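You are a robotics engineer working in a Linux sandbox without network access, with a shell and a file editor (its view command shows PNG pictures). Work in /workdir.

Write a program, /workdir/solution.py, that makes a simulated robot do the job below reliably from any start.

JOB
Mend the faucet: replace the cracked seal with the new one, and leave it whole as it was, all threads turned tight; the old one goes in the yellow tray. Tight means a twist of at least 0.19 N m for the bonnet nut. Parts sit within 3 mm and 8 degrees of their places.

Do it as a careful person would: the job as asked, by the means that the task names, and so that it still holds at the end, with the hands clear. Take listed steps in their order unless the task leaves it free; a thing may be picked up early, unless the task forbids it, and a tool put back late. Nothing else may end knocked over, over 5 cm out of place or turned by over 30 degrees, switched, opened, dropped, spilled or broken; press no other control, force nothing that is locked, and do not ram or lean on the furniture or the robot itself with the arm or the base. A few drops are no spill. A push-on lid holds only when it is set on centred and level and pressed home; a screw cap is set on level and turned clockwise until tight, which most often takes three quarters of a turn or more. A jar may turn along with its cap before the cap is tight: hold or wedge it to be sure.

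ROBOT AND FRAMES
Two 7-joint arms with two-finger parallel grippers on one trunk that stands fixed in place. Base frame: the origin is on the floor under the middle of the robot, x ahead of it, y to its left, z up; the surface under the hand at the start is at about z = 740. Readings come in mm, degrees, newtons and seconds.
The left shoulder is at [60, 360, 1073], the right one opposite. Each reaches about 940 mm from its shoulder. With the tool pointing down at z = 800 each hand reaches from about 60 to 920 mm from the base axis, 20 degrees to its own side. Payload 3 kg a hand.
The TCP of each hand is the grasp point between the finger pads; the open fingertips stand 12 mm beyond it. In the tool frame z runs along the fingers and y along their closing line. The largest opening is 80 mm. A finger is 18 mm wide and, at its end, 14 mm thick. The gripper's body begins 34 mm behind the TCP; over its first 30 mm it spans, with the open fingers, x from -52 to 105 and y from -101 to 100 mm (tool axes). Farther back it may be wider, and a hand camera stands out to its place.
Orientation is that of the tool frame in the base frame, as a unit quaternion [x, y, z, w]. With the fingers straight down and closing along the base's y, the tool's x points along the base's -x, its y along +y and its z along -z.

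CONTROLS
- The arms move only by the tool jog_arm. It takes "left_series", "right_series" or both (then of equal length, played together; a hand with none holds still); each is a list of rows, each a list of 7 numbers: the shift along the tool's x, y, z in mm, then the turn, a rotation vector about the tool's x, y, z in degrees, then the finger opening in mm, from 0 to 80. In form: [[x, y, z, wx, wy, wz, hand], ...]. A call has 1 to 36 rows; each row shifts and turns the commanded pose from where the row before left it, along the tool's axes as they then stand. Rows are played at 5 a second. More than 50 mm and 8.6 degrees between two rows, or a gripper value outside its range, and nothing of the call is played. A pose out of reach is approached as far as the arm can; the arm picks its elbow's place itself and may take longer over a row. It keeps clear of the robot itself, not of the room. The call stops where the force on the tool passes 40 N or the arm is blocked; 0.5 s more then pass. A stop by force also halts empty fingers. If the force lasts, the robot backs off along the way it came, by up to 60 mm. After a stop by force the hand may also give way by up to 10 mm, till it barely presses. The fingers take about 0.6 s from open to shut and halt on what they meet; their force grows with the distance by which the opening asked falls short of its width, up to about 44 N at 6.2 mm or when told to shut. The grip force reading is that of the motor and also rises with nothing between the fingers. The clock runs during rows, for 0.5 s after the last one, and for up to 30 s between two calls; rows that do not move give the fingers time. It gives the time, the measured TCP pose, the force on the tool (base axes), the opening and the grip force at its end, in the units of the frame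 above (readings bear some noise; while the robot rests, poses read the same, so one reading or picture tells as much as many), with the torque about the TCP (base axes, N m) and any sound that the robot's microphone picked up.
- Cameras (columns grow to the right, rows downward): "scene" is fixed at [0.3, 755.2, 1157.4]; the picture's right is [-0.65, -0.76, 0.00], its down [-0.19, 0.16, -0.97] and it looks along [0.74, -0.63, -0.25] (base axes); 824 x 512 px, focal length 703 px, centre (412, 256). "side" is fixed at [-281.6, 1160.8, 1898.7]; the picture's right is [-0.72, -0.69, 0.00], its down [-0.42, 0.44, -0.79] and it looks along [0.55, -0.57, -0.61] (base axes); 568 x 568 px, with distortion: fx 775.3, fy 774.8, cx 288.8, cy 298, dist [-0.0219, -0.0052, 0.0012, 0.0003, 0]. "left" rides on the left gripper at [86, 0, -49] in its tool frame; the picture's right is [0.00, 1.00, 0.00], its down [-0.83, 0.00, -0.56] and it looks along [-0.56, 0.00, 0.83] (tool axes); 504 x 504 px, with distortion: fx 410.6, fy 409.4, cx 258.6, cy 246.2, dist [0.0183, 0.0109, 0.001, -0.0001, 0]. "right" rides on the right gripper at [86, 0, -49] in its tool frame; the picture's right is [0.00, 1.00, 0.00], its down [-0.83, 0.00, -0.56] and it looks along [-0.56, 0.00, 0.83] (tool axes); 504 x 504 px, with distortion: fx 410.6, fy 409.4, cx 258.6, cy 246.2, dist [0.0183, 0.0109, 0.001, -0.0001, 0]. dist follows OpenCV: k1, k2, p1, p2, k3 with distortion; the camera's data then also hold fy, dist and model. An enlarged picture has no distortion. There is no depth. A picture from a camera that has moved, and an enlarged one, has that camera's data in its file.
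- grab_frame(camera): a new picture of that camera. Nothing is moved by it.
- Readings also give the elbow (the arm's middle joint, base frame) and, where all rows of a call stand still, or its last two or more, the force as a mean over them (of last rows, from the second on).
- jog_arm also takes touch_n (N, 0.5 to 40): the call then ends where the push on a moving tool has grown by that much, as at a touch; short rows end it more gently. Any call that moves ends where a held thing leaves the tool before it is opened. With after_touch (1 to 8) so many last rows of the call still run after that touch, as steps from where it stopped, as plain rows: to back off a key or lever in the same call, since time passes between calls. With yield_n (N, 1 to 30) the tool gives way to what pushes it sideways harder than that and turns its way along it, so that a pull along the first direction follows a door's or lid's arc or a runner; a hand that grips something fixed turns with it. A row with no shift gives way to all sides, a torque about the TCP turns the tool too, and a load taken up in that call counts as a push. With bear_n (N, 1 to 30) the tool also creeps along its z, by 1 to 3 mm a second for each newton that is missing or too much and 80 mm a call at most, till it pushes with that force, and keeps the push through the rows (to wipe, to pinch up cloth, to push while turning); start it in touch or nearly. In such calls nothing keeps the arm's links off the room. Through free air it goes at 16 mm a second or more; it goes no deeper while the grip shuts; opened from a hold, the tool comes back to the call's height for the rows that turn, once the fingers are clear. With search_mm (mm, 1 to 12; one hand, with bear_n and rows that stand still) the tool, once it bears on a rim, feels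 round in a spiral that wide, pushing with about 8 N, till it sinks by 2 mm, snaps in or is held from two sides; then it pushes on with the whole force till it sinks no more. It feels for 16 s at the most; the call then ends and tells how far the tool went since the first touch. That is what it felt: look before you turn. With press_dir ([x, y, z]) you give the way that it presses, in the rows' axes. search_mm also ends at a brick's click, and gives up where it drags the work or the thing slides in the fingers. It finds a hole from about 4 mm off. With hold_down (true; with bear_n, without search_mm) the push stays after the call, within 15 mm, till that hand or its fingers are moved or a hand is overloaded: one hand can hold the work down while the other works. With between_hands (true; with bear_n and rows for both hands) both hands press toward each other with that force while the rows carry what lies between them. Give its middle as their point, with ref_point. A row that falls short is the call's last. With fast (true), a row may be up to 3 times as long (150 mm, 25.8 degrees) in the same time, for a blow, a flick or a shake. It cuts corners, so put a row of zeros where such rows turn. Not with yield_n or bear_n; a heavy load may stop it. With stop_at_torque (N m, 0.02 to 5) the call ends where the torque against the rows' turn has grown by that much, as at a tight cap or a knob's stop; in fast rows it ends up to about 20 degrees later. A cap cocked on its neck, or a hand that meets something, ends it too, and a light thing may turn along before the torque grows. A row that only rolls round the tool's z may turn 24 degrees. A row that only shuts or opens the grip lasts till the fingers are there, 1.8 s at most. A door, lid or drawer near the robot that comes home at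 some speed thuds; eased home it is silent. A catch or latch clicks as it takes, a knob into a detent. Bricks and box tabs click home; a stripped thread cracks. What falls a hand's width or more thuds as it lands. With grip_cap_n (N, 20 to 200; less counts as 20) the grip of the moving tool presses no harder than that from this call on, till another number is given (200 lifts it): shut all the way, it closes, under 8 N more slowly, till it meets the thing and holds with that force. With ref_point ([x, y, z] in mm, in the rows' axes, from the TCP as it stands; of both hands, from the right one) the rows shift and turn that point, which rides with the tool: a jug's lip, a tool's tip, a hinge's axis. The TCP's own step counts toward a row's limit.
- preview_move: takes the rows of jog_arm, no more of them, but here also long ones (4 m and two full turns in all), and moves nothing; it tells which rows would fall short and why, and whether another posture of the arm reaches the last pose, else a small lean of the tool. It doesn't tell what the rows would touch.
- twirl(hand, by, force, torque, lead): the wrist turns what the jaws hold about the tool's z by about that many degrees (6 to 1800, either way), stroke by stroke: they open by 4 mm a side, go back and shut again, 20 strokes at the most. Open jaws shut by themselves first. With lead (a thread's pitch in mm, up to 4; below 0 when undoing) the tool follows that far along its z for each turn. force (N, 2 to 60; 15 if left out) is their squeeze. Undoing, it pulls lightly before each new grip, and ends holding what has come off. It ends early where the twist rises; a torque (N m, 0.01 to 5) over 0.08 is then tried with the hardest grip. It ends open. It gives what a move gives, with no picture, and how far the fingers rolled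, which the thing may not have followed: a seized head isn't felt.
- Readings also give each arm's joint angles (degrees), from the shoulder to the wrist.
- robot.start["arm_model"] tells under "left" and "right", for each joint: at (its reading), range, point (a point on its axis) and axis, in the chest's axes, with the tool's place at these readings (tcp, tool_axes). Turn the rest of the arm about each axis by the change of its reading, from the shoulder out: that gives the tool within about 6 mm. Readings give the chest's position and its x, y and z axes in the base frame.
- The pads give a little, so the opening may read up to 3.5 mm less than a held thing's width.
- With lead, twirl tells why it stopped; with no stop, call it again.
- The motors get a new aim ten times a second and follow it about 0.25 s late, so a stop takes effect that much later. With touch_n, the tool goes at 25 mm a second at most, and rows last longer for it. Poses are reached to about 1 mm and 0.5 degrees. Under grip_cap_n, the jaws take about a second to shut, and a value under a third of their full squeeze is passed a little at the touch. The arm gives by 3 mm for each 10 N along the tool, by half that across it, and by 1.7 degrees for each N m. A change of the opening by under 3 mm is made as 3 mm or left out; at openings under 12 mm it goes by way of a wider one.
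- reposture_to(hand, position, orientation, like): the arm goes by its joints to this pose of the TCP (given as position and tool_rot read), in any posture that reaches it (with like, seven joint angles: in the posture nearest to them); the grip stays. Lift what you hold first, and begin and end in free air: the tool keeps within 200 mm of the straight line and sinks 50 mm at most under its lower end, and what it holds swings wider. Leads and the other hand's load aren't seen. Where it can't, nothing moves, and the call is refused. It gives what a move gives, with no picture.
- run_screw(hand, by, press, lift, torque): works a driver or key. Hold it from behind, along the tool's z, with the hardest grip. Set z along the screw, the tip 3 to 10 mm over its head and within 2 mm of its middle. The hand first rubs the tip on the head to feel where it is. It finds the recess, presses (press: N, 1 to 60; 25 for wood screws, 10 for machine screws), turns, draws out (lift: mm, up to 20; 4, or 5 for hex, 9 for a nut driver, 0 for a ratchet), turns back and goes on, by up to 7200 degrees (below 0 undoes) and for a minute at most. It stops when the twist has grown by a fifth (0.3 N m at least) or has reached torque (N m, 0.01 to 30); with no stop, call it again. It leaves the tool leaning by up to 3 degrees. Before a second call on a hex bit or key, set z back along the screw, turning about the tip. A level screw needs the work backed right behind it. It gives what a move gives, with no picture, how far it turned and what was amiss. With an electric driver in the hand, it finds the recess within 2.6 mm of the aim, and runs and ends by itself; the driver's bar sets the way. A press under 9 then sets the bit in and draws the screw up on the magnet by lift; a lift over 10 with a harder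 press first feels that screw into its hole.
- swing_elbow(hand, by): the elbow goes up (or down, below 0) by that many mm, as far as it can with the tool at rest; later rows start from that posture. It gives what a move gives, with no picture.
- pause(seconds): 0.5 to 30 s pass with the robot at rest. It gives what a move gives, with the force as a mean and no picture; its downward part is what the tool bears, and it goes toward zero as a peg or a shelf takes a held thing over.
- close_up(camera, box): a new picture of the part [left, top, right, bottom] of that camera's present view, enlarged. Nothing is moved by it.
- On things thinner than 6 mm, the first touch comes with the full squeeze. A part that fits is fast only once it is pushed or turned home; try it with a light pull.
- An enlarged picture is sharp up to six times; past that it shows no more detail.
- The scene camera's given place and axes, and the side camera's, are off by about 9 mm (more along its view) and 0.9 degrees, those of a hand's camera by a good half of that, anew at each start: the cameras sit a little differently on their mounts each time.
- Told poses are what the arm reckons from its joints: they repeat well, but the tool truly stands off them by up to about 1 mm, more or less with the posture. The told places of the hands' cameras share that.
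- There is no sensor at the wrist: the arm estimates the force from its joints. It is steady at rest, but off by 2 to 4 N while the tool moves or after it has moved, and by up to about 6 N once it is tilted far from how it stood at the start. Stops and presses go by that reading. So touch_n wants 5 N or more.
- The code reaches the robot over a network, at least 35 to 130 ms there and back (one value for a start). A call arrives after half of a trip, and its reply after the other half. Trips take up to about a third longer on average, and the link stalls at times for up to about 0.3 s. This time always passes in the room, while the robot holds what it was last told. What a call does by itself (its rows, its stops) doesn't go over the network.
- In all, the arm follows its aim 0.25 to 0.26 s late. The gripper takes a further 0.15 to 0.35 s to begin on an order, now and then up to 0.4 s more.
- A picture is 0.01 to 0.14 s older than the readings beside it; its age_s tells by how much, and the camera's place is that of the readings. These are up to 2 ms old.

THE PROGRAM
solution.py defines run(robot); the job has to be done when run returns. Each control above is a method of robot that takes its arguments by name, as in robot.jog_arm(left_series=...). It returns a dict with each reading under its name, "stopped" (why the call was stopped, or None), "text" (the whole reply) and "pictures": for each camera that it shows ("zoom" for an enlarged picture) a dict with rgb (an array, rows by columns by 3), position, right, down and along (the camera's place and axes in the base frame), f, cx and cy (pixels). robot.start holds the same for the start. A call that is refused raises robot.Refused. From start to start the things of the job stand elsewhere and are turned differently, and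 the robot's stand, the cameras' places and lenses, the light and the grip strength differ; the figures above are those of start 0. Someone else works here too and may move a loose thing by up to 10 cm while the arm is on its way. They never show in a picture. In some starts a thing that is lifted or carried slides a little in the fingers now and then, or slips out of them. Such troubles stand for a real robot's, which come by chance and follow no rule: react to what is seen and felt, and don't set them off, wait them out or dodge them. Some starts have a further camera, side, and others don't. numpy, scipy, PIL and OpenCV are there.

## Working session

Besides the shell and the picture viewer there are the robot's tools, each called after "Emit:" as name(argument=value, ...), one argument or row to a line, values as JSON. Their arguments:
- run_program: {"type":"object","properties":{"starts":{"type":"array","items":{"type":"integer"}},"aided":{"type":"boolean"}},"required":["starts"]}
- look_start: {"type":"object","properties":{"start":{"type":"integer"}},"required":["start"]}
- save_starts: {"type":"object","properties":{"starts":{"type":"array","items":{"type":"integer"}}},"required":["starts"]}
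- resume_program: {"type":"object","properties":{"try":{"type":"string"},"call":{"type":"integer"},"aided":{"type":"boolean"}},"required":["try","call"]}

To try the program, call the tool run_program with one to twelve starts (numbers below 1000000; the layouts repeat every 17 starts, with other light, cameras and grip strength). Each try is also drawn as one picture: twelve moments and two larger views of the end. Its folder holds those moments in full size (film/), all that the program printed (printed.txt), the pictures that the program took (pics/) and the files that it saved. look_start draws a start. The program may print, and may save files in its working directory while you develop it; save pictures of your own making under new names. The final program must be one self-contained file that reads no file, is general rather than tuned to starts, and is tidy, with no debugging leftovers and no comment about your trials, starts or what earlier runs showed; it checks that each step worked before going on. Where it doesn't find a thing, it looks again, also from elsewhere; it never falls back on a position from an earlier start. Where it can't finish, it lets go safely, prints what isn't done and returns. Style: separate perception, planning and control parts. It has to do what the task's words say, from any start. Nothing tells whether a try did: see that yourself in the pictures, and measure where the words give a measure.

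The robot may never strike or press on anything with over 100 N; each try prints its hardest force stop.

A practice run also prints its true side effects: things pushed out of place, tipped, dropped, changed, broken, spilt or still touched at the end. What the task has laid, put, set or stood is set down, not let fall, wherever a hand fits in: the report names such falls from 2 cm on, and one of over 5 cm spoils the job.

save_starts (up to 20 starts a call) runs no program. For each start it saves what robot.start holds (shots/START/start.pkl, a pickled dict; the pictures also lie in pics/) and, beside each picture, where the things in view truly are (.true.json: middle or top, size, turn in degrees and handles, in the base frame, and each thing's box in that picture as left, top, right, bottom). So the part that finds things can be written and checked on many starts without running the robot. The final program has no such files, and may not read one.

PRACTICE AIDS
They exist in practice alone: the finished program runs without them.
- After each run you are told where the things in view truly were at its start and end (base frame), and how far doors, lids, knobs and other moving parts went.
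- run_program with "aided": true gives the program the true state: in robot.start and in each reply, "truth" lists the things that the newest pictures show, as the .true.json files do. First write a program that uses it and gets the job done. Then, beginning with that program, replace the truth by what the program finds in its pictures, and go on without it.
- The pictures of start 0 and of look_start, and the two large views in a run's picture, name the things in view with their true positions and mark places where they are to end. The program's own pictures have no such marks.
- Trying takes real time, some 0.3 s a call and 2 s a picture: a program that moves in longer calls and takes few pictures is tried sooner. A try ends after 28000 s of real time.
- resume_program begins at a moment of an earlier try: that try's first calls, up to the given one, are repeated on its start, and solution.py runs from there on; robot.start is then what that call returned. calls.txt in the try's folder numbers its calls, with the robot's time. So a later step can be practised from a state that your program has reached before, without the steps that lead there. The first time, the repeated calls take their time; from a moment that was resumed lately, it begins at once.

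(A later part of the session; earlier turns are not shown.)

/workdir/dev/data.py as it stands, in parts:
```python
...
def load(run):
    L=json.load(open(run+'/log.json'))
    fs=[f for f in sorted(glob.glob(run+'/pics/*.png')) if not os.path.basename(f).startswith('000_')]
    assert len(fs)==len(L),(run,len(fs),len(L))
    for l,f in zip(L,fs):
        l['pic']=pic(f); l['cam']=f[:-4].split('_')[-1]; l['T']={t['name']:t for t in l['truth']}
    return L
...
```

```bash
cd /workdir; cat src/40_planning* src/50_control*
```

```text
# ------------------------------------------------------------------ planning

HOVER = 45.0
LEANS = (0, 20, 35, -20, 45, -30, 52, -38, -45, 60)


def facing(target, heading, distance, lean):
    """The tool pose whose camera has the target in the middle of its picture."""
    pose = tool_pose(target, heading, lean)
    return pose.moved(-pose.R @ (CAMERA + distance * np.array([-0.56, 0, 0.83])))


def backed(pose, distance=HOVER):
    return pose @ Pose((0, 0, -distance))


def fingertip_at(point, heading, lean, side):
    """The pose of the wide open hand that has one fingertip just clear of the table at that point."""
    pose = tool_pose(point, heading, lean) @ Pose((0, -47 * side, -12))
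    return pose.raised(TABLE + 1.6 - FINGER.lowest(pose))


def fanned(step):
    """Turns from none to a half turn, to either side by turns."""
    return sorted(np.arange(step - 180, 181, step), key=abs)


class Reach:
    """One arm's build: the tool poses it can take, and the straight ways between them."""

    UPPER_ARM, FOREARM, STRETCH = 327.0, 393.0, 717.0

    def __init__(self, start, side):
        chest = Pose(start["chest position"], np.transpose(start["chest axes"]))
        self.shoulder = chest.carry(start["arm_model"][side]["point"][0])
        self.inward = 1.0 if side == "right" else -1.0
        self.rest = tool_pose(self.shoulder + (420, 30 * self.inward, 175), 180, 14)

    def middle_heading(self, point):
        return bearing(point - self.shoulder) + 180 + 45 * self.inward

    def angles(self, pose):
        """The tool's heading, counted within the wrist's range, and its lean as a rotation vector."""
        lean, middle = swing(-UP, pose.R[:, 2]), self.middle_heading(pose.p)
        return middle + wrap(bearing(turn(-lean) @ pose.R[:, 0]) - middle), lean

    def joints(self, pose):
        """The places of the wrist and the elbow, with the elbow up."""
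        along, flange = pose.R[:, 2], pose.carry((0, 0, -207))
        elbow = self.shoulder
        for _ in range(2):
            wrist = flange + 88 * unit(np.cross(np.cross(along, elbow - flange), along))
            span = np.linalg.norm(wrist - self.shoulder)
            outward = unit(wrist - self.shoulder)
            out = min((span ** 2 + self.UPPER_ARM ** 2 - self.FOREARM ** 2) / (2 * span), self.UPPER_ARM)
            elbow = (self.shoulder + out * outward
                     + np.sqrt(max(self.UPPER_ARM ** 2 - out ** 2, 0)) * unit(UP - outward * outward[2]))
        return wrist, elbow

    def roll(self, pose):
        """How far the last joint stands from the middle of its range at that tool pose."""
        return wrap(bearing(pose.local(self.joints(pose)[0])) - 45 * self.inward)

    def limbs(self, pose, gap):
        """The shapes and poses of the arm at that tool pose; None if it cannot take the pose."""
        if (np.linalg.norm(pose.carry((0, 0, -207)) - self.shoulder) > self.STRETCH + 88
                or HAND.lowest(pose) < TABLE + 4):
            return None
        wrist, elbow = self.joints(pose)
        if not 230 < np.linalg.norm(wrist - self.shoulder) < self.STRETCH:
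            return None
        along = unit(elbow - wrist)
        inner = self.inward * unit(np.cross(pose.R[:, 2], wrist - pose.p))
        limbs = [*fingers(pose, gap), (HAND, pose), (WRIST, Pose(wrist, turn(swing(UP, inner)))),
                 (FOREARM, Pose(wrist, np.transpose([inner, np.cross(along, inner), along])))]
        return limbs if min(shape.lowest(place) for shape, place in limbs) > TABLE + 0.5 else None

    def path(self, corners, step, turn_step=7.0):
        """Poses along straight legs through the corners, easing in and out of each leg."""
        poses = []
        for a, b in zip(corners, corners[1:]):
            (heading_a, lean_a), (heading_b, lean_b) = self.angles(a), self.angles(b)
            rows = max(np.linalg.norm(b.p - a.p) / step,
                       (abs(heading_b - heading_a) + np.linalg.norm(lean_b - lean_a)) / turn_step)
            shares = np.ones(int(np.ceil(rows + 1e-6)) + (rows > 1))
            shares[[0, -1]] = 0.5
            for s in np.cumsum(shares) / shares.sum():
                level = tool_pose(a.p + s * (b.p - a.p), heading_a + s * (heading_b - heading_a))
                poses.append(level.turned(lean_a + s * (lean_b - lean_a)))
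        return poses


class Planner:
    """Chooses one arm's ways, viewpoints, grasps and places, with the other arm at rest.
    A load is a part and its pose in the tool's frame."""

    def __init__(self, bench, reach, other):
        self.bench, self.reach = bench, reach
        self.other_arm, self.missed = other.limbs(other.rest, 80), []

    def handy(self, pose):
        """Whether the wrist is well within its range there, and the arm has not fallen short of the pose."""
        return abs(self.reach.roll(pose)) < 155 and not any(pose.near(goal, 70, 25) for goal in self.missed)

    def free(self, pose, gap, load=None, margin=1.5, but=None):
        """Whether the arm can take the pose with itself and its load clear of all else."""
        limbs = self.reach.limbs(pose, gap)
        if limbs is None:
            return False
        limbs += [(load[0].shape, pose @ load[1])] if load else []
        obstacles = self.bench.known(but) + self.other_arm
        return not any(shape.meets(place, *obstacle, margin) for shape, place in limbs for obstacle in obstacles)

    def clear_of(self, pose, gap, load):
        """The nearest pose with room round it: straight up with a load, straight back without one."""
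        way = UP if load else -pose.R[:, 2]
        poses = (pose.moved(way * distance) for distance in range(0, 130, 4))
        return next((pose for pose in poses if self.free(pose, gap, load, 7)), pose.moved(way * HOVER))

    def route(self, start, goal, gap, load):
        """The corners of a short, low way to the goal that keeps its distance; None if there is none."""
        @cache
        def leg(a, b):
            for pose in self.reach.path([a, b], 16.0, 9.0)[::-1]:
                room = min(np.linalg.norm(pose.p - end.p) for end in (start, goal))
                if load and load[0].shape.lowest(pose @ load[1]) < TABLE + min(room / 3, 15) - 2:
                    return False
                if not self.free(pose, gap, load, min(room / 4 - 1, 15)):
                    return False
            return True

        def exits(end):
            back = backed(end, 70)
            return [[], [back], *([end.raised(rise)] for rise in rises),
                    *([back, back.raised(rise)] for rise in rises if end.R[2, 2] > -0.99)]

        def length(corners):
            return np.linalg.norm(np.diff([corner.p for corner in corners], axis=0), axis=1).sum()

        rises = (20, 45, 75, 110, 150, 200, 260, 330)
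        arrivals = exits(goal)
        ways = [[start, *out, *into[::-1], goal] for out in exits(start) for into in arrivals]
        ways += [[start, *out, self.reach.rest, *into[::-1], goal] for out in exits(start) for into in arrivals]
        return next((way[1:] for way in sorted(ways, key=length) if all(map(leg, way, way[1:]))), None)

    def viewpoint(self, target, side, distances):
        """A free pose with an open sight of the target, or None; side is counted from the shoulder's."""
        others = [(shape, place) for shape, place in self.bench.known() if np.linalg.norm((place.p - target)[:2]) > 20]
        for lean, distance in product((5, 20, -15), distances):
            pose = facing(target, bearing(self.reach.shoulder - target) + side, distance, lean)
            eye = pose.carry(CAMERA)
            runs = [shape.hit(place, eye, unit(target - eye)[None])[0][0] for shape, place in others]
            if self.handy(pose) and self.free(pose, 80, margin=20) and min(runs, default=np.inf) > distance - 15:
                return pose
        return None

    def opening(self, part, pose, grasp):
        """An opening with which the hand gets to and from that grasp of the part at that pose."""
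        def passes(tool, gap):
            return (self.free(tool, gap, but=part) and not HAND.meets(tool, part.shape, pose, 1.5)
                    and not any(shape.meets(place, part.shape, pose, 0) for shape, place in fingers(tool, gap)))

        gaps = (part.opening, part.width + 11) if self.handy(grasp) else ()
        return next((gap for gap in gaps if all(passes(backed(grasp, back), gap) for back in (0, 20, HOVER))), None)

    def grasps(self, part, pose, plain=False):
        """The free grasps of a part at that pose, each with its opening, the easiest first.
        A plain one is such as fitting takes: from straight above, and square to the part's key."""
        axis, usual = pose.R[:, 2], self.bench.faucet.pose.heading
        if plain and axis[2] < 0.99:
            return
        if abs(axis[2]) < 0.9:
            headings = bearing(axis) + fanned(180)
        elif plain and part.key > 1:
            headings = pose.heading + np.arange(0, 360, part.key)
        else:
            headings = pose.heading + fanned(90) if part is self.bench.handle else usual + fanned(15)
        headings = sorted(headings, key=lambda heading: abs(wrap(heading - usual - 3)))
        for height, lean in product(part.grips[:1 if plain else None], LEANS[:1 if plain or part.fitted else None]):
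            for heading in headings:
                grasp = tool_pose(pose.carry(UP * height), heading, lean)
                grasp = grasp.raised(max(TABLE + 1.4 - FINGER.lowest(grasp), 0))
                gap = self.opening(part, pose, grasp)
                if gap:
                    yield grasp, gap

    def shoving(self, part):
        """A straight push with one finger that brings a hemmed-in part to where it can be grasped:
        the tool's first pose, the opening, the tool's last pose, and the part's."""
        for length, way in product((45, 60, 80, 110), self.bench.faucet.pose.heading + fanned(30)):
            ahead = turn(UP * way)[:, 0]
            slide = [part.pose.moved(ahead * distance) for distance in np.linspace(10, length, 6)]
            if (any(part.shape.meets(pose, *obstacle, -1) for pose in slide for obstacle in self.bench.known(but=part))
                    or not all(any(self.grasps(part, slide[-1].moved(ahead * more))) for more in (0, -6))):
                continue
            rear = part.middle + ahead * ((part.pose.carry(part.shape.corners) - part.middle) @ ahead).min()
            for lean, spin, side in product((0, 10, 18), (0, 180, 90, -90), (1, -1)):
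                first, last = (fingertip_at(rear + ahead * (distance - 11.5), way + spin, slant, side)
                               for distance, slant in ((0, 0), (length + 2.5, lean)))
                poses = [backed(first), first, *self.reach.path([first, last], 12), backed(last)]
                if self.handy(first) and all(self.free(pose, 80, but=part) for pose in poses):
                    return first, 80, last, slide[-1]
        return None

    def placing(self, load, orientation, spot):
        """The tool pose, so turned, that rests the load on the spot, with the opening to leave it by."""
        part, held = load
        tool = Pose(R=orientation)
        tool = tool.moved(spot - (tool @ held).carry(part.shape.middle))
        tool = tool.raised(spot[2] - min(part.shape.lowest(tool @ held), FINGER.lowest(tool) - 1.4))
        lifted = tool.raised(4)
        gap = self.free(lifted, part.width, load, but=part) and self.opening(part, lifted @ held, lifted)
        return (tool, gap) if gap else None

    def spots(self, part, taker):
        """Clear places on the table, those near the faucet and handy for the arms first."""
        def room(spot):
            return min(-cv2.pointPolygonTest(outline, spot[:2], True) for outline in outlines)

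        def cost(spot):
            return np.linalg.norm(spot - anchors, axis=1) @ (1, 0.3, 0.3) + 6 * max(115 - room(spot), 0)

        anchors = [self.bench.faucet.pose.p, self.reach.shoulder, taker.reach.shoulder]
        outlines = [cv2.convexHull(np.float32(pose.carry(shape.corners)[:, :2]))
                    for shape, pose in self.bench.known(but=part)]
        grid = level_grid(self.bench.bounds + [(120, 0), (0, 0)], TABLE)[::6, ::6].reshape(-1, 3)
        return sorted((spot for spot in grid if room(spot) > 70), key=cost)[:40]

    def parking(self, load, heading, taker, rest=STANDING):
        """A placing on the table in that rest; where the part is to stand, the taker has a plain grasp of it."""
        part, held = load
        up = held.R @ part.upward(rest, -held.R[2])
        if np.linalg.norm(swing(up, -UP)) > max(LEANS) + 8:
            return None
        for spot, side in product(self.spots(part, taker), fanned(45)):
            level = tool_pose(spot, heading + side)
            placing = self.placing(load, level.turned(swing(level.R @ up, UP)).R, spot)
            if placing and (rest is not STANDING or any(taker.grasps(part, placing[0] @ held, plain=True))):
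                return placing
        return None

    def discarding(self, load):
        """A placing in the tray, as level and as near its middle as the arm can reach."""
        shifts = sorted(product((0, 28, -28), (0, 14, -14), [4.5]), key=np.linalg.norm)
        for lean, shift, side in product((0, 15, -15, 28, 40), shifts, fanned(20)):
            spot = self.bench.tray.pose.carry(shift)
            level = tool_pose(spot, bearing(self.reach.shoulder - spot) + side, lean)
            placing = self.placing(load, level.R, spot)
            if placing and self.reach.limbs(placing[0].moved(12 * unit(spot - self.reach.shoulder)), placing[1]):
                return placing
        return None

    def seating(self, load):
        """The tool pose that has the load on its seat, turned as it fits."""
        (part, held), faucet = load, self.bench.faucet.pose
        seat = upright(faucet.carry(UP * part.seat.p[2]), faucet.heading)
        askew = wrap((seat @ held.inverse()).heading - faucet.heading)
        return seat.turned(UP * (wrap(askew, part.key) - askew)) @ held.inverse()


# ------------------------------------------------------------------- control

class Trouble(Exception):
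    """A step went otherwise than planned; looking again and retrying may mend it."""


class Arm:
    """One arm and its camera. It keeps the pose last commanded (aim) beside the measured one (pose)."""

    def __init__(self, robot, side, planner):
        self.robot, self.side, self.plan, self.reach = robot, side, planner, planner.reach
        self.camera, self.load, self.gap = Camera(), None, 80.0
        self.read(robot.start)
        self.aim = self.pose

    def read(self, reply):
        rotation = Rotation.from_quat(reply[self.side + "_tool_rot"]).as_matrix()
        self.pose = Pose(reply[self.side + "_position"], rotation)
        self.width = reply[self.side + "_finger_gap"]
        return reply["stopped"]

    def look(self):
        picture = self.robot.grab_frame(camera=self.side)["pictures"][self.side]
        return View(picture, self.camera, fingers(self.pose, self.width))

    def play(self, poses, **options):
        """Goes through the poses, one row each; returns why it stopped early, if it did."""
        for first in range(0, len(poses), 36):
            goals = poses[first:first + 36]
            steps = [a.inverse() @ b for a, b in zip([self.aim, *goals], goals)]
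            rows = [[*step.p.tolist(), *turn_vector(step.R).tolist(), float(self.gap)] for step in steps]
            stopped = self.read(self.robot.jog_arm(**{self.side + "_series": rows}, **options))
            self.aim = self.pose if stopped else goals[-1]
            if stopped:
                return stopped
        return None

    def move(self, *goals, step=35.0):
        """Moves through free air, and lets the aim follow what the arm then measures."""
        poses = self.reach.path([self.aim, *goals], step)
        stopped = self.play(poses)
        if stopped:
            raise Trouble(stopped)
        miss, twist = self.pose.p - self.aim.p, turn_vector(self.pose.R @ self.aim.R.T)
        if np.linalg.norm(miss) > 6 or np.linalg.norm(twist) > 3:
            self.plan.missed, self.aim = [self.aim, *self.plan.missed[:2]], self.pose
            raise Trouble("the arm fell short of its goal")
        self.aim = self.aim.turned(0.3 * twist).moved(miss * (0.8 if len(poses) * step > 80 else 0.3))

    def feel(self, goal, force, step=3.0):
        """Moves straight to the goal till it touches; returns whether it did."""
        stopped = self.play(self.reach.path([self.aim, goal], step), touch_n=force)
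        if stopped and "left the tool" in stopped:
            raise Trouble(stopped)
        return bool(stopped)

    def grip(self, gap):
        """Drives the fingers to an opening and returns the one they come to."""
        self.gap = gap
        for _ in range(2):
            if not self.play([self.aim] * 2):
                break
        return self.width

    def twirl(self, **options):
        stopped = self.read(self.robot.twirl(hand=self.side, **options))
        self.aim, self.gap = self.pose, min(self.width, 80.0)
        return stopped or ""

    def withdraw(self):
        """Gets the hand, and what it holds, out from between things."""
        if not self.plan.free(self.aim, self.width, self.load, 4):
            self.move(self.plan.clear_of(self.aim, self.width, self.load), step=15)

    def travel(self, goal, gap=None):
        """Goes to the goal round whatever is in the way; an empty hand opens to gap meanwhile."""
        self.withdraw()
        self.gap = gap or self.gap
        way = self.plan.route(self.aim, goal, self.width if self.load else max(self.gap, self.width), self.load)
        if way is None:
            raise Trouble(f"the {self.side} hand has no free way to its goal")
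        self.move(*way, step=25 if self.load else 35)
```

```bash
cd /workdir; cat src/60_skills*
```

```text
class Skills:
    """Looking for things, taking them and setting them down, each with its checks."""

    SEEN, FITS = 0.22, 0.45

    def __init__(self, robot):
        self.robot, self.bench = robot, Bench()
        left, right = Reach(robot.start, "left"), Reach(robot.start, "right")
        self.left = Arm(robot, "left", Planner(self.bench, left, right))
        self.right = Arm(robot, "right", Planner(self.bench, right, left))
        self.arms, self.busy = (self.left, self.right), self.left

    def go(self, arm, goal, gap=None):
        """Sends one arm to the goal, with the other at rest."""
        if self.busy is not arm:
            self.busy.travel(self.busy.reach.rest, 80)
            self.busy = arm
        arm.travel(goal, gap)

    def look_from(self, arm, pose):
        self.go(arm, pose, 80)
        return arm.look()

    def lookouts(self):
        """High poses from which the hands together see the whole table, then others at a slant."""
        middle = (self.left.reach.rest.p + self.right.reach.rest.p) / 2
        yield self.right, self.right.reach.rest
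        yield self.left, self.left.reach.rest
        yield self.left, tool_pose(middle + (80, 40, 0), 180, 14)
        for side, ahead, across in product((0, 70, -70), (280, -80), (140, 420, -100, -300)):
            arm = self.left if across > 0 else self.right
            pose = arm.plan.viewpoint(Pose(middle + (ahead, across, 0)).at_height(TABLE).p, side, (520, 430))
            if pose:
                yield arm, pose

    def close_looks(self, target, count, distances=(230, 330)):
        """So many views of the target from near by, from different sides."""
        choices = ((arm, arm.plan.viewpoint(target, side, distances)) for arm, side in product(self.arms, fanned(60)))
        return [self.look_from(*choice) for choice in islice((choice for choice in choices if choice[1]), count)]

    @staticmethod
    def recognise(fit, views, thing, *where):
        """Fits each shape that the thing may have, and leaves it with the one that fits best."""
        fits = []
        for shape in thing.shapes:
            thing.shape = shape
            fits.append((*fit(views, thing, *where), shape))
        pose, score, thing.shape = best(fits)
        return pose, score

    def find_on_faucet(self, part):
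        """Looks whether a part lies on its own seat, however askew."""
        seat, known = self.bench.seat(part), self.bench.known()
        views = self.close_looks(seat.carry(part.shape.middle), 2)
        headings = np.arange(0, 360, 30) if part.period == 360 else [0]
        guesses = [seat.raised(height).turned(UP * heading) for height in (0, 7, 14) for heading in headings]
        pose, score = self.recognise(fit_stacked, views, part, guesses, known, (2, 2, 4, 8, 8, 12))
        if score > self.FITS:
            part.put(pose, fitted=True)

    def find_on_table(self, thing):
        """Searches first round the place where the thing was lost, then all over.
        What seems to be the thing has to pass a close look."""
        bench, mistaken = self.bench, []
        first = self.close_looks(Pose(thing.lost_near).at_height(TABLE).p, 1, (380, 300))
        for view in chain(first, (self.look_from(arm, pose) for arm, pose in self.lookouts())):
            rough, score = self.recognise(identify, [view], thing, bench.known() + mistaken,
                                          bench.bounds - [(80, 0), (0, 0)])
            if score > self.SEEN / 2:
                mistaken.append((thing.shape, rough))
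                place = rough.carry(thing.shape.middle)
                pose, score = self.recognise(identify, self.close_looks(place, 2) or [view], thing, bench.known(),
                                             place[:2] + [(-60, -60), (60, 60)], bench.level(place))
                if score > self.SEEN * 1.2:
                    thing.put(pose)
                    return

    def find(self, thing):
        """Searches for a lost thing, first where it is more likely to have ended."""
        searches = [self.find_on_table]
        if self.bench.seat_is_open(thing):
            afar = np.linalg.norm((thing.lost_near - self.bench.faucet.pose.p)[:2]) > 90
            searches.insert(int(afar), self.find_on_faucet)
        for search in searches:
            search(thing)
            if thing.pose is not None:
                return
        raise Trouble(f"the {thing.name} is nowhere to be seen")

    def measure(self, view, thing, hidden=()):
        """Checks a thing's place in a view; returns by how much that had to change."""
        known, before = [*self.bench.known(but=thing), *hidden], thing.pose
        if thing.fitted:
            guesses = [before, *(self.bench.seat(thing).raised(height) for height in (0, 5, 10, 14))]
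            pose, score = fit_stacked([view], thing, guesses, known)
        else:
            pose, score = track(view, thing, known)
        if score < (self.FITS if thing.fitted else self.SEEN):
            thing.lose(thing.middle)
            raise Trouble(f"the {thing.name} is not where it should be")
        thing.pose = pose
        return np.linalg.norm(pose.p - before.p)

    def check_hold(self, arm):
        """Looks how the part now sits in the fingers."""
        part, held = arm.load
        pose, score = fit_held(arm.look(), part, arm.pose @ held, self.bench.known())
        if score < 0.8 * self.FITS or arm.width < part.width - 6:
            raise Trouble(f"the {part.name} is not in the fingers as it should be")
        arm.load = part, arm.pose.inverse() @ pose

    def reach_for(self, arm, part, choose):
        """Brings the open fingers round a part; choose gives the grasp for its present pose.
        A loose part has to be seen twice in the same place, since someone may be moving it."""
        choice = choose()
        for looks in range(6):
            if choice is None:
                break
            self.go(arm, backed(choice[0]), choice[1])
            steady = self.measure(arm.look(), part) < 1.5 and looks > 0 or part.fitted
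            choice = choose()
            if choice and steady and backed(choice[0]).near(arm.aim, 5, 20):
                self.go(arm, backed(choice[0], HOVER - 10), choice[1])
                if arm.feel(choice[0], 8, step=5):
                    raise Trouble(f"the fingers touched something on their way to the {part.name}")
                return choice
        raise Trouble(f"the {part.name} offers no steady grasp")

    def take(self, arm, part, pull=40):
        """Closes the fingers on the part and eases it off what it rests or sticks on, or else leaves it.
        Returns where it was, as the hand's camera has it."""
        held = arm.pose.inverse() @ part.pose
        arm.grip(part.squeeze)
        grasp, arm.load = arm.pose, (part, held)
        part.put(None)
        try:
            if abs(arm.width - part.width + 1) > 4:
                raise Trouble(f"the fingers did not close on the {part.name}")
            if arm.feel(arm.aim.raised(16), pull, step=2):
                raise Trouble(f"the {part.name} does not come away")
            self.check_hold(arm)
        except Trouble:
            with suppress(Trouble):
                arm.feel(grasp, 6)
            self.let_go(arm, part.opening)
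            part.lose(part.middle)
            raise
        return grasp @ arm.load[1]

    def let_go(self, arm, gap, fitted=False):
        """Stops pressing, opens the fingers and backs off; the part is taken to stay where it was."""
        (part, held), arm.load = arm.load, None
        part.put(arm.pose @ held, fitted)
        arm.play([arm.pose.raised(0.5)])
        arm.grip(gap)
        arm.move(backed(arm.aim), step=12)

    def set_down(self, arm, choose):
        """Lowers the load till it touches and lets go; choose gives the placing for the present hold."""
        part, choice = arm.load[0], choose()
        for _ in range(4):
            if choice is None:
                break
            self.go(arm, choice[0].raised(25))
            self.check_hold(arm)
            choice = choose()
            if choice and choice[0].raised(25).near(arm.aim, 12, 10):
                tool, gap = choice
                arm.move(tool.raised(10), step=8)
                if arm.feel(tool.raised(-5), 6, step=2) and arm.pose.p[2] > tool.p[2] + 6:
                    raise Trouble(f"something is under the {part.name}")
                self.let_go(arm, gap)
                part.pose = part.settled(part.pose, self.bench.level(part.middle))
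                self.measure(arm.look(), part)
                return
        raise Trouble(f"there is no place for the {part.name}")

    def park(self, arm, taker, rest=STANDING):
        self.set_down(arm, lambda: arm.plan.parking(arm.load, arm.aim.heading, taker.plan, rest))

    def put_aside(self, arm):
        """Empties a hand whose hold is in doubt; what it held has to be looked for afresh."""
        part = arm.load[0]
        if arm.grip(0) > 3:
            with suppress(Trouble):
                self.check_hold(arm)
            choices = (arm.plan.parking(arm.load, arm.aim.heading, arm.plan, rest) for rest in part.rests)
            with suppress(Trouble, StopIteration):
                self.go(arm, next(filter(None, choices))[0].raised(30))
            arm.feel(arm.aim.at_height(TABLE + 12), 6)
        self.let_go(arm, part.opening)
        part.lose(part.middle)

    def shove(self, part):
        """Pushes a hemmed-in part out with one finger."""
        arm = next((arm for arm in self.arms if not part.fitted and arm.plan.shoving(part)), None)
        if arm is None:
            part.lose(part.middle)
            raise Trouble(f"neither hand can get at the {part.name}")
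        _, _, last, part.pose = self.reach_for(arm, part, lambda: arm.plan.shoving(part))
        arm.feel(last, 12)
        arm.move(backed(arm.aim), step=12)
        self.measure(arm.look(), part)

    def make_ready(self, part, taker):
        """Moves and turns a part, by either hand, till the taker has a plain grasp of it."""
        def choose():
            return next(((grasp, gap) for grasp, gap in arm.plan.grasps(part, part.pose) if arm.plan.parking(
                (part, grasp.inverse() @ part.pose), grasp.heading, taker.plan, rest)), None)

        for _ in range(5):
            if any(taker.plan.grasps(part, part.pose, plain=True)):
                return
            for rest, arm in product(part.rests, self.arms):
                if choose():
                    self.reach_for(arm, part, choose)
                    self.take(arm, part)
                    self.park(arm, taker, rest)
                    break
            else:
                self.shove(part)
        raise Trouble(f"the {part.name} does not come to stand within reach")

    def reach_plainly(self, arm, part):
        self.make_ready(part, arm)
        self.reach_for(arm, part, lambda: next(arm.plan.grasps(part, part.pose, plain=True), None))

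    def regain(self):
        """Empties the hands and finds what was lost."""
        for arm in self.arms:
            if arm.load:
                self.put_aside(arm)
        for thing in self.bench.things:
            if thing.lost_near is not None:
                self.find(thing)
```

```bash
cd /workdir; cat src/70_job*; cat dev/wrap.py dev/build.sh dev/resume.sh dev/pr.sh dev/plib.py dev/ed.py
```

```text
# ----------------------------------------------------------------------- job

class Job(Skills):
    """The repair, step by step; each step is tried again from what is then seen if it goes wrong."""

    ATTEMPTS = 10
    NUDGES = ((0, 0), (0, 0), (0.7, 0), (-0.7, 0), (0, 0.7), (0, -0.7), (1.4, 0), (-1.4, 0))

    def __init__(self, robot):
        super().__init__(robot)
        self.shots, self.more_shots = [], self.lookouts()
        self.nudges = {part: cycle(self.NUDGES) for part in self.bench.parts}

    def shoot(self):
        """Adds a view from the next lookout to the survey; returns whether there was one left."""
        for arm, pose in islice(self.more_shots, 1):
            self.shots.append((arm, self.look_from(arm, pose)))
            return True
        return False

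    def spot(self, thing):
        """Finds a thing in the survey's views, and takes more of them if they do not show it."""
        while True:
            views = [view for _, view in self.shots]
            pose, score = identify(views, thing, self.bench.known(but=thing), self.bench.bounds)
            if score > self.SEEN:
                thing.put(pose)
                return
            if not self.shoot():
                raise Trouble(f"the {thing.name} is nowhere to be seen")

    def survey(self):
        bench = self.bench
        for _ in range(3 - len(self.shots)):
            self.shoot()
        bench.enclose(table_bounds([view for _, view in self.shots]))
        if bench.faucet.pose is None:
            self.spot(bench.whole)
            self.place_faucet(bench.whole.pose)
        self.spot(bench.leaflet)

    def place_faucet(self, pose):
        bench = self.bench
        bench.faucet.pose = upright(pose.at_height(TABLE).p, pose.heading)
        for part in (bench.old_seal, bench.cartridge, bench.nut, bench.sleeve, bench.handle):
            part.put(bench.seat(part), fitted=True)

    def calibrate(self, arm):
        """Looks at the faucet from several sides till the camera's mount accounts for all the views.
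        The left camera, which guides the fitting, also fixes the faucet's place."""
        faucet, views = self.bench.faucet, [view for owner, view in self.shots if owner is arm]
        sides, slack = ((60, 0, -60, -120, -170), 10.0) if arm is self.left else ((-60, 0, 60), 0.5)
        for offset, enough in ((0, 0.5), (-25, 0.5), (20, 0.35)):
            poses = [arm.plan.viewpoint(faucet.pose.carry(UP * 140), side + offset, (240, 300, 380)) for side in sides]
            views += [self.look_from(arm, pose) for pose in poses if pose]
            mount, pose, support = calibrate(views, self.bench.whole.shape, faucet.pose, slack)
            if support > enough and len(views) >= len(sides):
                arm.camera.mount = mount
                if arm is self.left:
                    self.place_faucet(pose)
                return
        raise Trouble(f"the {arm.side} camera's pictures of the faucet do not agree")

    def pick(self, part):
        """Takes a part in the left hand, from the table or off the faucet."""
        arm, bench = self.left, self.bench
        self.reach_plainly(arm, part)
        if part is bench.nut and part.fitted:
            self.unscrew(arm, part)
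            self.take(arm, part, pull=15)
        elif part is bench.old_seal and bench.seated(part):
            shift = (self.take(arm, part).p - bench.seat(part).p) * (1, 1, 0)
            bench.faucet.pose = bench.faucet.pose.moved(shift * (np.linalg.norm(shift) < 3))
        else:
            self.take(arm, part)

    def unscrew(self, arm, nut):
        """Turns the nut back till it comes off, or till the hand has followed the whole thread and more."""
        top = self.bench.seat(nut).p[2] + THREAD_LENGTH
        for _ in range(5):
            turns = (top + nut.grips[0] - arm.pose.p[2]) / PITCH + 1
            if turns < 0.3:
                break
            if "come off" in arm.twirl(by=-360 * min(turns, 5), force=30, lead=-PITCH):
                top = arm.pose.p[2] - nut.grips[0]
                break
        nut.pose = upright(arm.pose.at_height(top).p, arm.pose.heading)

    def take_off(self, part):
        if part.fitted:
            self.pick(part)
            self.park(self.left, self.left)

    def lies_in_tray(self, seal):
        """Whether the seal was last seen in the tray, and a new look bears that out."""
        bench = self.bench
        for view in self.close_looks(bench.tray.middle, 1) if bench.in_tray(seal.middle) else ():
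            self.measure(view, bench.tray)
            self.measure(view, seal)
        return bench.in_tray(seal.middle)

    def discard(self, seal):
        """Lays the cracked seal in the tray, with a hand that reaches it."""
        if self.lies_in_tray(seal):
            return
        load = seal, tool_pose(UP * seal.grips[0], 0).inverse()
        arm = next((arm for arm in self.arms if arm.plan.discarding(load)), None)
        if arm is None:
            raise Trouble("neither hand reaches the tray")
        if arm is self.left:
            self.pick(seal)
        else:
            self.take_off(seal)
            self.reach_plainly(arm, seal)
            self.take(arm, seal)
        for tool, _ in filter(None, [arm.plan.discarding(arm.load)]):
            self.go(arm, tool.raised(130))
            self.measure(arm.look(), self.bench.tray, hidden=[(seal.shape, arm.pose @ arm.load[1])])
        self.set_down(arm, lambda: arm.plan.discarding(arm.load))
        if not self.lies_in_tray(seal):
            raise Trouble("the cracked seal missed the tray")

    def insert(self, arm, part):
        """Lowers the held part onto its seat till it is down, or on its thread or its catch.
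        Where it sticks, it is tried a little aside; a cartridge may also be a quarter turn off its pins."""
        bench = self.bench
        leeway = {bench.nut: 9, bench.sleeve: 9, bench.new_seal: 4}.get(part, 3)
        for spin in (-90, 90, -90, 90):
            seating = arm.plan.seating(arm.load)
            entry = arm.plan.clear_of(seating, arm.width, arm.load).p[2] - seating.p[2]
            self.go(arm, seating.raised(entry + 4))
            self.check_hold(arm)
            seating = arm.plan.seating(arm.load) @ Pose((*next(self.nudges[part]), 0))
            arm.move(seating.raised(entry), step=4)
            arm.move(seating.raised(entry - 4), step=2)
            arm.feel(seating.raised(-4), 7)
            if arm.pose.p[2] - seating.p[2] < leeway:
                return
            arm.move(seating.raised(entry), step=5)
            if part is bench.cartridge:
                arm.load = part, arm.load[1] @ upright((0, 0, 0), spin)
        raise Trouble(f"the {part.name} does not go in")

    def tighten(self, arm):
        return any("torque asked for" in arm.twirl(by=1800, force=20, lead=PITCH, torque=0.4) for _ in range(5))

    def press_home(self, arm, part):
        """Presses on the top of a part with the fingertips."""
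        top = tool_pose(part.pose.carry(UP * (part.shape.high[2] + 12)), self.bench.faucet.pose.heading)
        self.go(arm, top.raised(8), part.width - 26)
        arm.feel(top.raised(-20), 30)
        arm.move(top.raised(10), step=12)

    def inspect(self, part):
        """Looks at a fitted part from where the hand would reach for it."""
        seat = self.bench.seat(part)
        self.go(self.left, backed(tool_pose(seat.carry(UP * part.grips[0]), seat.heading)), part.opening)
        self.measure(self.left.look(), part)

    def expect_ring(self):
        """The ring has come along on the cartridge's neck, unless that was seen bare."""
        bench = self.bench
        bench.ring.put(bench.seat(bench.ring), fitted=True)
        if bench.cartridge.shape is CARTRIDGE:
            bench.ring.lose(bench.ring.middle)
            self.find(bench.ring)
        bench.cartridge.shape = CARTRIDGE

    def put_on(self, part):
        arm, bench, firm = self.left, self.bench, True
        if part is bench.ring and part.pose is None:
            self.expect_ring()
        if part is bench.nut or not bench.seated(part):
            self.pick(part)
            self.insert(arm, part)
            firm = part is not bench.nut or self.tighten(arm)
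            self.let_go(arm, part.opening, fitted=True)
        if part is bench.sleeve:
            self.press_home(arm, part)
        self.inspect(part)
        if not (firm and bench.seated(part)):
            raise Trouble(f"the {part.name} does not sit right")

    def persist(self, step, *things):
        for attempts_left in reversed(range(self.ATTEMPTS)):
            try:
                self.regain()
                return step(*things)
            except (Trouble, self.robot.Refused) as trouble:
                if not attempts_left:
                    raise
                print(f"Trying again: {trouble}")

    def steps(self):
        bench = self.bench
        yield "look over the table", self.survey
        for arm in self.arms:
            yield f"calibrate the {arm.side} camera", self.calibrate, arm
        for thing in (bench.leaflet, bench.tray, bench.new_seal):
            yield f"find the {thing.name}", self.spot, thing
        for part in (bench.handle, bench.sleeve, bench.nut, bench.cartridge):
            yield f"take off the {part.name}", self.take_off, part
        yield "lay the cracked seal in the tray", self.discard, bench.old_seal
        for part in (bench.new_seal, bench.cartridge, bench.ring, bench.nut, bench.sleeve, bench.handle):
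            yield f"put on the {part.name}", self.put_on, part
        yield "see that the cracked seal is still in the tray", self.discard, bench.old_seal

    def stand_clear(self):
        for arm in self.arms:
            with suppress(Trouble, self.robot.Refused):
                if arm.load:
                    self.put_aside(arm)
        with suppress(Trouble, self.robot.Refused):
            self.busy.travel(self.busy.reach.rest, 80)


def run(robot):
    job = Job(robot)
    steps = list(job.steps())
    try:
        while steps:
            job.persist(*steps[0][1:])
            steps.pop(0)
        print("The faucet is mended.")
    except (Trouble, robot.Refused) as trouble:
        print(f"Stopped: {trouble}. Not done: {', '.join(step[0] for step in steps)}.")
    finally:
        job.stand_clear()


# ======================= dev wrapper (not part of the solution) =======================
import json, time, traceback, pickle, base64
np.set_printoptions(precision=1, suppress=True, linewidth=220)
TR={}; NAMES={'cracked seal':'cracked seal','new seal':'new seal','cartridge':'faucet cartridge','nut':'bonnet nut','sleeve':'trim sleeve','handle':'faucet handle','tray':'yellow tray','leaflet':'faucet leaflet','ring':'pressure ring'}
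STATE=None; HOOK={}
class Spy:
    def __init__(s,robot):
        s.r=robot; s.start=robot.start; s.Refused=robot.Refused; s.n=0; s.log=[]; s.last=robot.start; s.fresh=set(); s.elbow=0
        for t in robot.start.get('truth',[]): TR[t['name']]=t
    def __getattr__(s,name):
        f=getattr(s.r,name)
        def g(**kw):
            res=f(**kw); s.n+=1; was=s.last
            if 'left_position' in res: s.last=res; s.elbow=min(s.elbow,res['right_elbow'][1])
            if 'heard' in res.get('text',''): print('  ',s.n,[l[-60:] for l in res['text'].split('\n') if 'heard' in l][0])
            if name=='twirl': print('  ',s.n,'twirl',round(kw['by']),'dz %.1f'%(res['left_position'][2]-was['left_position'][2]),res['stopped'],'gap',res['left_finger_gap'],'%.0fs'%(res['time_s']-was['time_s']))
            elif res.get('stopped') and ('as much as was asked' not in res['stopped']): print('   STOPPED',s.n,res['stopped'][:80])
            for t in res.get('truth',[]): TR[t['name']]=t
            if res.get('pictures') and name=='grab_frame':
                c=kw['camera']; s.fresh={t['name'] for t in res.get('truth',[])}
                s.log.append(dict(call=s.n,tag=TAG[-1],p=list(s.last[c+'_position']),R=Rotation.from_quat(s.last[c+'_tool_rot']).as_matrix().tolist(),gap=s.last[c+'_finger_gap'],truth=res.get('truth',[])))
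                json.dump(s.log,open('log.json','w'),default=float)
            return res
        return g
TAG=['']
def v3(v): return '('+' '.join('%.1f'%x for x in v)+')'
def err(thing,pose):
    t=TR.get(NAMES.get(thing.name))
    if pose is None: return 'none'
    o=f'{v3(pose.p)} h{pose.heading:.0f} t{pose.tilt:.1f}'
    if t and t['name'] in S.fresh and 'centre' in t:
        o+=f" E{v3(pose.carry(thing.shape.middle)-t['centre'])}"
        if abs(pose.tilt-t['tilt'])>2: o+=f" tilt{t['tilt']}"
    return o
def logged(name,short):
    f=globals()[name]
    def g(view,thing,*a):
        t0=time.process_time(); pose,score=f(view,thing,*a)
        x=''
        if name=='fit_held': x=f' mv{v3(pose.p-a[0].p)}'
        if name=='fit_stacked': o=JOB.bench.seat(thing).inverse()@pose; x=f' off{v3(o.p)}'
        dt=time.process_time()-t0
        print(f'  {S.n} {short} {thing.name} s{score:.2f} {err(thing,pose)}{x}'+(f' {dt:.0f}s' if dt>3 else ''))
        return pose,score
    globals()[name]=g
for n in (('identify','id'),('track','trk'),('fit_stacked','stk'),('fit_held','held')): logged(*n)
_cal=calibrate
def calibrate(views,*a):
    m,p,s=_cal(views,*a); print(f'  {S.n} cal n{len(views)} {v3(m.p)} {v3(turn_vector(m.R))} F{v3(p.p)} {p.heading:.1f} s{s:.2f}'); return m,p,s
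_persist=Job.persist
def PR(p): return None if p is None else (p.p,p.R)
def UNP(p): return None if p is None else Pose(*p)
def persist(self,step,*parts):
    global JOB; JOB=self
    k=len(TAG)-1; TAG.append(step.__name__+' '+' '.join(getattr(p,'name',None) or p.side for p in parts)); b=self.bench
    if STATE and k<STATE['step']: return
    if STATE and k==STATE['step']:
        b.enclose(STATE['bounds'])
        for t in b.things: t.put(UNP(STATE['poses'].get(t.name)),t.name in STATE['fitted'])
        b.cartridge.shape=CARTRIDGE if STATE['bare'] else RINGED_CARTRIDGE
        for a in self.arms: c=STATE['cams'][a.side]; a.camera.mount=Pose(*c[:2]); a.camera.cast=c[2]; a.gap=STATE['gaps'][a.side]; a.aim=UNP(STATE['aims'][a.side])
        self.busy=getattr(self,STATE['busy'])
    print(f"STEP {TAG[-1]} c{S.n} t{S.last['time_s']:.0f} cpu{time.process_time():.0f}")
    state=dict(poses={t.name:PR(t.pose) for t in b.things},fitted=[p.name for p in b.parts if p.fitted],bounds=b.bounds,cams={a.side:(a.camera.mount.p,a.camera.mount.R,a.camera.cast) for a in self.arms},busy=self.busy.side,step=k,gaps={a.side:a.gap for a in self.arms},aims={a.side:PR(a.aim) for a in self.arms},bare=b.cartridge.shape is CARTRIDGE,start={k:S.start[k] for k in ('arm_model','chest position','chest axes')})
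    if k>5: pickle.dump(state,open(f'state_{S.n:03d}.pkl','wb'))
    if TAG[-1] in HOOK: HOOK[TAG[-1]](self)
    return _persist(self,step,*parts)
Job.persist=persist
_feel=Arm.feel
def feel(self,goal,force,step=3.0):
    a=self.pose; r=_feel(self,goal,force,step)
    print(f'  {S.n} feel {self.side[0]} {v3(a.p-goal.p)}>{v3(self.pose.p-goal.p)} h{self.reach.angles(goal)[0]:.0f} l{np.linalg.norm(swing(-UP,goal.R[:,2])):.0f} w{self.width:.1f}'+(' touch' if r else '')); return r
Arm.feel=feel
_run=run
def run(robot):
    global S
    S=Spy(robot)
    if STATE: S.start={**STATE['start'],**robot.start}
    try: _run(S)
    except Exception: traceback.print_exc(file=__import__('sys').stdout)
    print(f"END calls {S.n} t{S.last['time_s']:.0f} cpu{time.process_time():.0f} elbow{S.elbow}")
    print(' '*2500)
#!/bin/bash
# build.sh [dev|final] [extra file]
cd /workdir
if [ "$1" = final ]; then cat src/*.py > solution.py; else cat src/*.py dev/wrap.py $2 > solution.py; fi
python3 -m py_compile solution.py && wc -l solution.py
#!/bin/bash
# resume.sh run call [extra]
cd /workdir; python3 -c "
import base64; print('\nSTATE=pickle.loads(base64.b64decode(%r))'%base64.b64encode(open('runs/$1/state_%03d.pkl'%$2,'rb').read()))" > /tmp/state.py
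dev/build.sh dev "/tmp/state.py $3"
#!/bin/bash
cd /workdir; for d in $(ls -d runs/* | tail -${1:-1}); do echo "== $d $(tail -1 $d/calls.txt)"; grep -v '^\s*$' $d/printed.txt | cut -c1-${W:-200}; done
import sys; sys.path.insert(0,'/workdir/dev')
from data import *
import pickle,time
for f in sorted(glob.glob('/workdir/src/[1-4]*.py')): exec(compile(open(f).read(),f,'exec'))
np.set_printoptions(precision=1, suppress=True, linewidth=200)
START=pickle.load(open('/workdir/shots/0/start.pkl','rb'))
def planners(b):
    l,r=Reach(START,'left'),Reach(START,'right'); return Planner(b,l,r),Planner(b,r,l)
def restore(run,call):
    st=pickle.load(open(f'/workdir/runs/{run}/state_{call:03d}.pkl','rb')); b=Bench(); b.enclose(st['bounds'])
    for t in b.things:
        p=st['poses'].get(t.name); t.put(None if p is None else Pose(*p),t.name in st['fitted'])
    cams={}
    for s,c in st['cams'].items(): cams[s]=Camera(); cams[s].mount=Pose(*c[:2]); cams[s].cast=c[2]
    return b,cams
def desc(g): return f"{g.p} h{bearing(turn(-swing(-UP,g.R[:,2]))@g.R[:,0]):.0f} l{np.linalg.norm(swing(-UP,g.R[:,2]))*np.sign(g.R[2,0]):.0f}"
def why(P,pose,gap,load=None,but=None,margin=1.5):
    b=P.bench; limbs=P.reach.limbs(pose,gap)
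    if limbs is None: return '. '
    if not P.handy(pose): return ', '
    limbs+=[(load[0].shape, pose @ load[1])] if load else []
    for n,(s,p) in zip('ffhwap',limbs):
        for t in b.things:
            if t.pose is not None and t is not but and s.meets(p,t.shape,t.pose,margin): return n+t.name[0].upper()
        for o in b.walls:
            if s.meets(p,*o,margin): return n+'W'
        for o in P.other_arm:
            if s.meets(p,*o,margin): return n+'A'
    return 'ok'
def sub(f,a,b):
    f='/workdir/src/'+f if '/' not in f else f
    import glob; f=glob.glob(f+'*')[0]
    s=open(f).read(); assert s.count(a)==1,(f,a,s.count(a)); open(f,'w').write(s.replace(a,b))
def between(f,a,b,new):
    import glob; f=glob.glob('/workdir/src/'+f+'*')[0]
    s=open(f).read(); i=s.index(a); j=s.index(b,i) if b else len(s); open(f,'w').write(s[:i]+new+s[j:])
```

```bash
cd /workdir; python3 -c "
import pickle,numpy as np
s=pickle.load(open('shots/0/start.pkl','rb'))
for k in ('left','right'):
    m=s['arm_model'][k]; print(k,m['range'],m['at'],m['axis'][6],m['tool_axes'])
"; cat dev/t_p7.py dev/t_p8.py dev/t_leaf3.py; grep -n -B3 -A25 "STEP take_off nut" runs/047_start7/printed.txt | cut -c1-170 | head -60
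```

```text
left [[-164.0, 164.0], [-99.0, 99.0], [-164.0, 164.0], [6.0, 174.0], [-164.0, 164.0], [-33.0, 179.0], [-209.0, 119.0]] [6.93, -12.74, 5.6, 117.99, 1.31, 74.83, 12.0] [0.0024, 0.0001, 1.0] [[-1.0, 0.0008, 0.0024], [0.0008, 1.0, -0.0001], [-0.0024, -0.0001, -1.0]]
right [[-164.0, 164.0], [-99.0, 99.0], [-164.0, 164.0], [6.0, 174.0], [-164.0, 164.0], [-33.0, 179.0], [-209.0, 119.0]] [15.78, -10.25, 5.24, 114.5, 0.95, 75.74, 20.73] [-0.0004, -0.0002, -1.0] [[-1.0, 0.0004, 0.0004], [0.0004, 1.0, -0.0002], [-0.0004, -0.0002, -1.0]]
from plib import *
for run,call in (('047_start0',112),('047_start13',91)):
  b,_=restore(run,call); L,R=planners(b); seal=b.old_seal
  if '13' in run: b.leaflet.pose=upright((772,422,740),13)
  load = seal, tool_pose(UP * seal.grips[0], 0).inverse()
  print(run,b.tray.pose.p,b.tray.pose.heading)
  for lean in (15,28,40,50,-15,-25):
    row=[]
    for shift in ((0,0),(0,-14),(28,-14),(28,0)):
      spot=b.tray.pose.carry((*shift,4.5)); out=''
      for side in range(-180,181,20) if lean<0 else range(100,261,10):
        tool=Pose(R=tool_pose(spot,bearing(R.reach.shoulder-spot)+side,lean).R)
        tool = tool.moved(spot - (tool @ load[1]).carry(seal.shape.middle))
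        tool = tool.raised(spot[2] - min(seal.shape.lowest(tool @ load[1]), FINGER.lowest(tool) - 1.4)).raised(4)
        w=why(R,tool,34,load,seal)
        if w=='ok':
            w=next((why(R,backed(tool,k),45,None,seal).lower() for k in (0,20,45) if why(R,backed(tool,k),45,None,seal)!='ok'),'OK')
        out+=w
      row.append(out[:40] if lean>0 else out[14:26])
    print('%3d'%lean,' | '.join(row))
from plib import *
b,_=restore('047_start16',111); L,R=planners(b); part=b.new_seal
print(part.pose.p,b.leaflet.pose.carry(LEAFLET.corners)[[0,4]])
for P,n,hs in ((L,'L',range(-60,10,5)),(R,'R',range(-30,70,10))):
  print(n,list(hs))
  for lean in (20,22,24,26,28,30,33,36,40,45):
      out=''
      for h in hs:
        g=tool_pose(part.pose.carry(UP*13.5),h,lean); g=g.raised(max(TABLE + 1.4 - FINGER.lowest(g), 0))
        out+=why(P,g,45,None,part)+' '
      print('%3d'%lean,out)
from lib import *
import pickle
def survey(r,call=25):
    L=load(r); st=pickle.load(open(f'{r}/state_{call:03d}.pkl','rb')); b=Bench(); b.enclose(st['bounds']); cams={}
    for t in b.things:
        p=st['poses'].get(t.name); t.put(None if p is None else Pose(*p),t.name in st['fitted'])
    for s,c in st['cams'].items(): cams[s]=Camera(); cams[s].mount=Pose(*c[:2]); cams[s].cast=c[2]
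    T={}
    for l in L: T.update(l['T'])
    return b,[View(l['pic'],cams[l['cam']],fingers(tool(l),l['gap'])) for l in L[:3]],T
if __name__=='__main__':
  ims=[]
  for r in ('041_start1','041_start3'):
    b,vs,T=survey('/workdir/runs/'+r)
    t=T['faucet leaflet']; true=upright([*t['centre'][:2],740],t['yaw']+90)
    known=b.known(but=b.leaflet); ev=[Evidence(v,known) for v in vs]
    for g in (true,b.leaflet.pose):
        p,s=fit_resting(ev,b.leaflet,[g]); print(r,p.p,p.heading,p.tilt,s,colour_merit(ev,b.leaflet,p),[e.merit(LEAFLET,p,np.zeros((1,3))) for e in ev],true.p,true.heading)
        ims+=[draw(v,[(LEAFLET,p)],known,zoom=0.9,crop=False) for v in vs[1:]]
  sheet(ims,width=1830)
28-  52 held sleeve s0.76 (540.0 199.1 763.2) h87 t0.2 E(-0.0 0.2 -0.7) mv(-0.2 0.1 -0.7)
29-  54 feel l (-0.4 -0.8 14.8)>(0.1 -0.1 4.7) h90 l0 w55.0 touch
30-  58 trk sleeve s0.65 (539.9 199.7 739.7) h94 t0.1 E(-0.1 0.7 -0.1)
31:STEP take_off nut c58 t155 cpu80
32-  60 stk nut s0.82 (670.1 -29.6 843.7) h75 t0.1 E(0.1 0.3 0.2) off(-0.2 -0.0 -0.3)
33-  62 feel l (0.7 0.6 34.3)>(-0.6 0.4 0.2) h105 l0 w70.1
34-   63 twirl -1800 dz 2.6 None gap 70.3 63s
35-   64 twirl -1272 dz 2.7 None gap 70.3 65s
36-   65 twirl -624 dz 6.8 it has come off its thread and is still held gap 47.2 56s
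37-  67 feel l (0.0 0.0 -16.1)>(0.3 0.6 0.7) h-70 l1 w47.2
38-  68 held nut s0.80 (669.7 -29.0 872.5) h-63 t1.5 E(-0.0 0.7 0.0) mv(-0.7 -0.5 -0.2)
39-Trying again: the arm fell short of its goal
40-  72 held nut s0.82 (650.1 -45.4 945.6) h-58 t1.4 E(-0.6 0.3 1.0) mv(-0.0 -0.0 -0.1)
41-  75 feel l (0.0 0.0 252.8)>(0.2 -0.2 242.3) h-65 l1 w47.2 touch
42-   77 heard: thud
43-Trying again: the arm fell short of its goal
44-STEP take_off cartridge c78 t365 cpu83
45-Trying again: neither hand can get at the cartridge
46-Trying again: the arm fell short of its goal
47-Trying again: the arm fell short of its goal
48-Trying again: the arm fell short of its goal
49-Trying again: the arm fell short of its goal
50-Trying again: the arm fell short of its goal
51-Trying again: the arm fell short of its goal
52-Trying again: the arm fell short of its goal
53-Trying again: the arm fell short of its goal
54-Stopped: the arm fell short of its goal. Not done: take off the cartridge, lay the cracked seal in the tray, put on the new seal, put on the cartridge, put on the ring
55-END calls 89 t376 cpu85 elbow-358.1
56-                                                                                                                                                                       
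```

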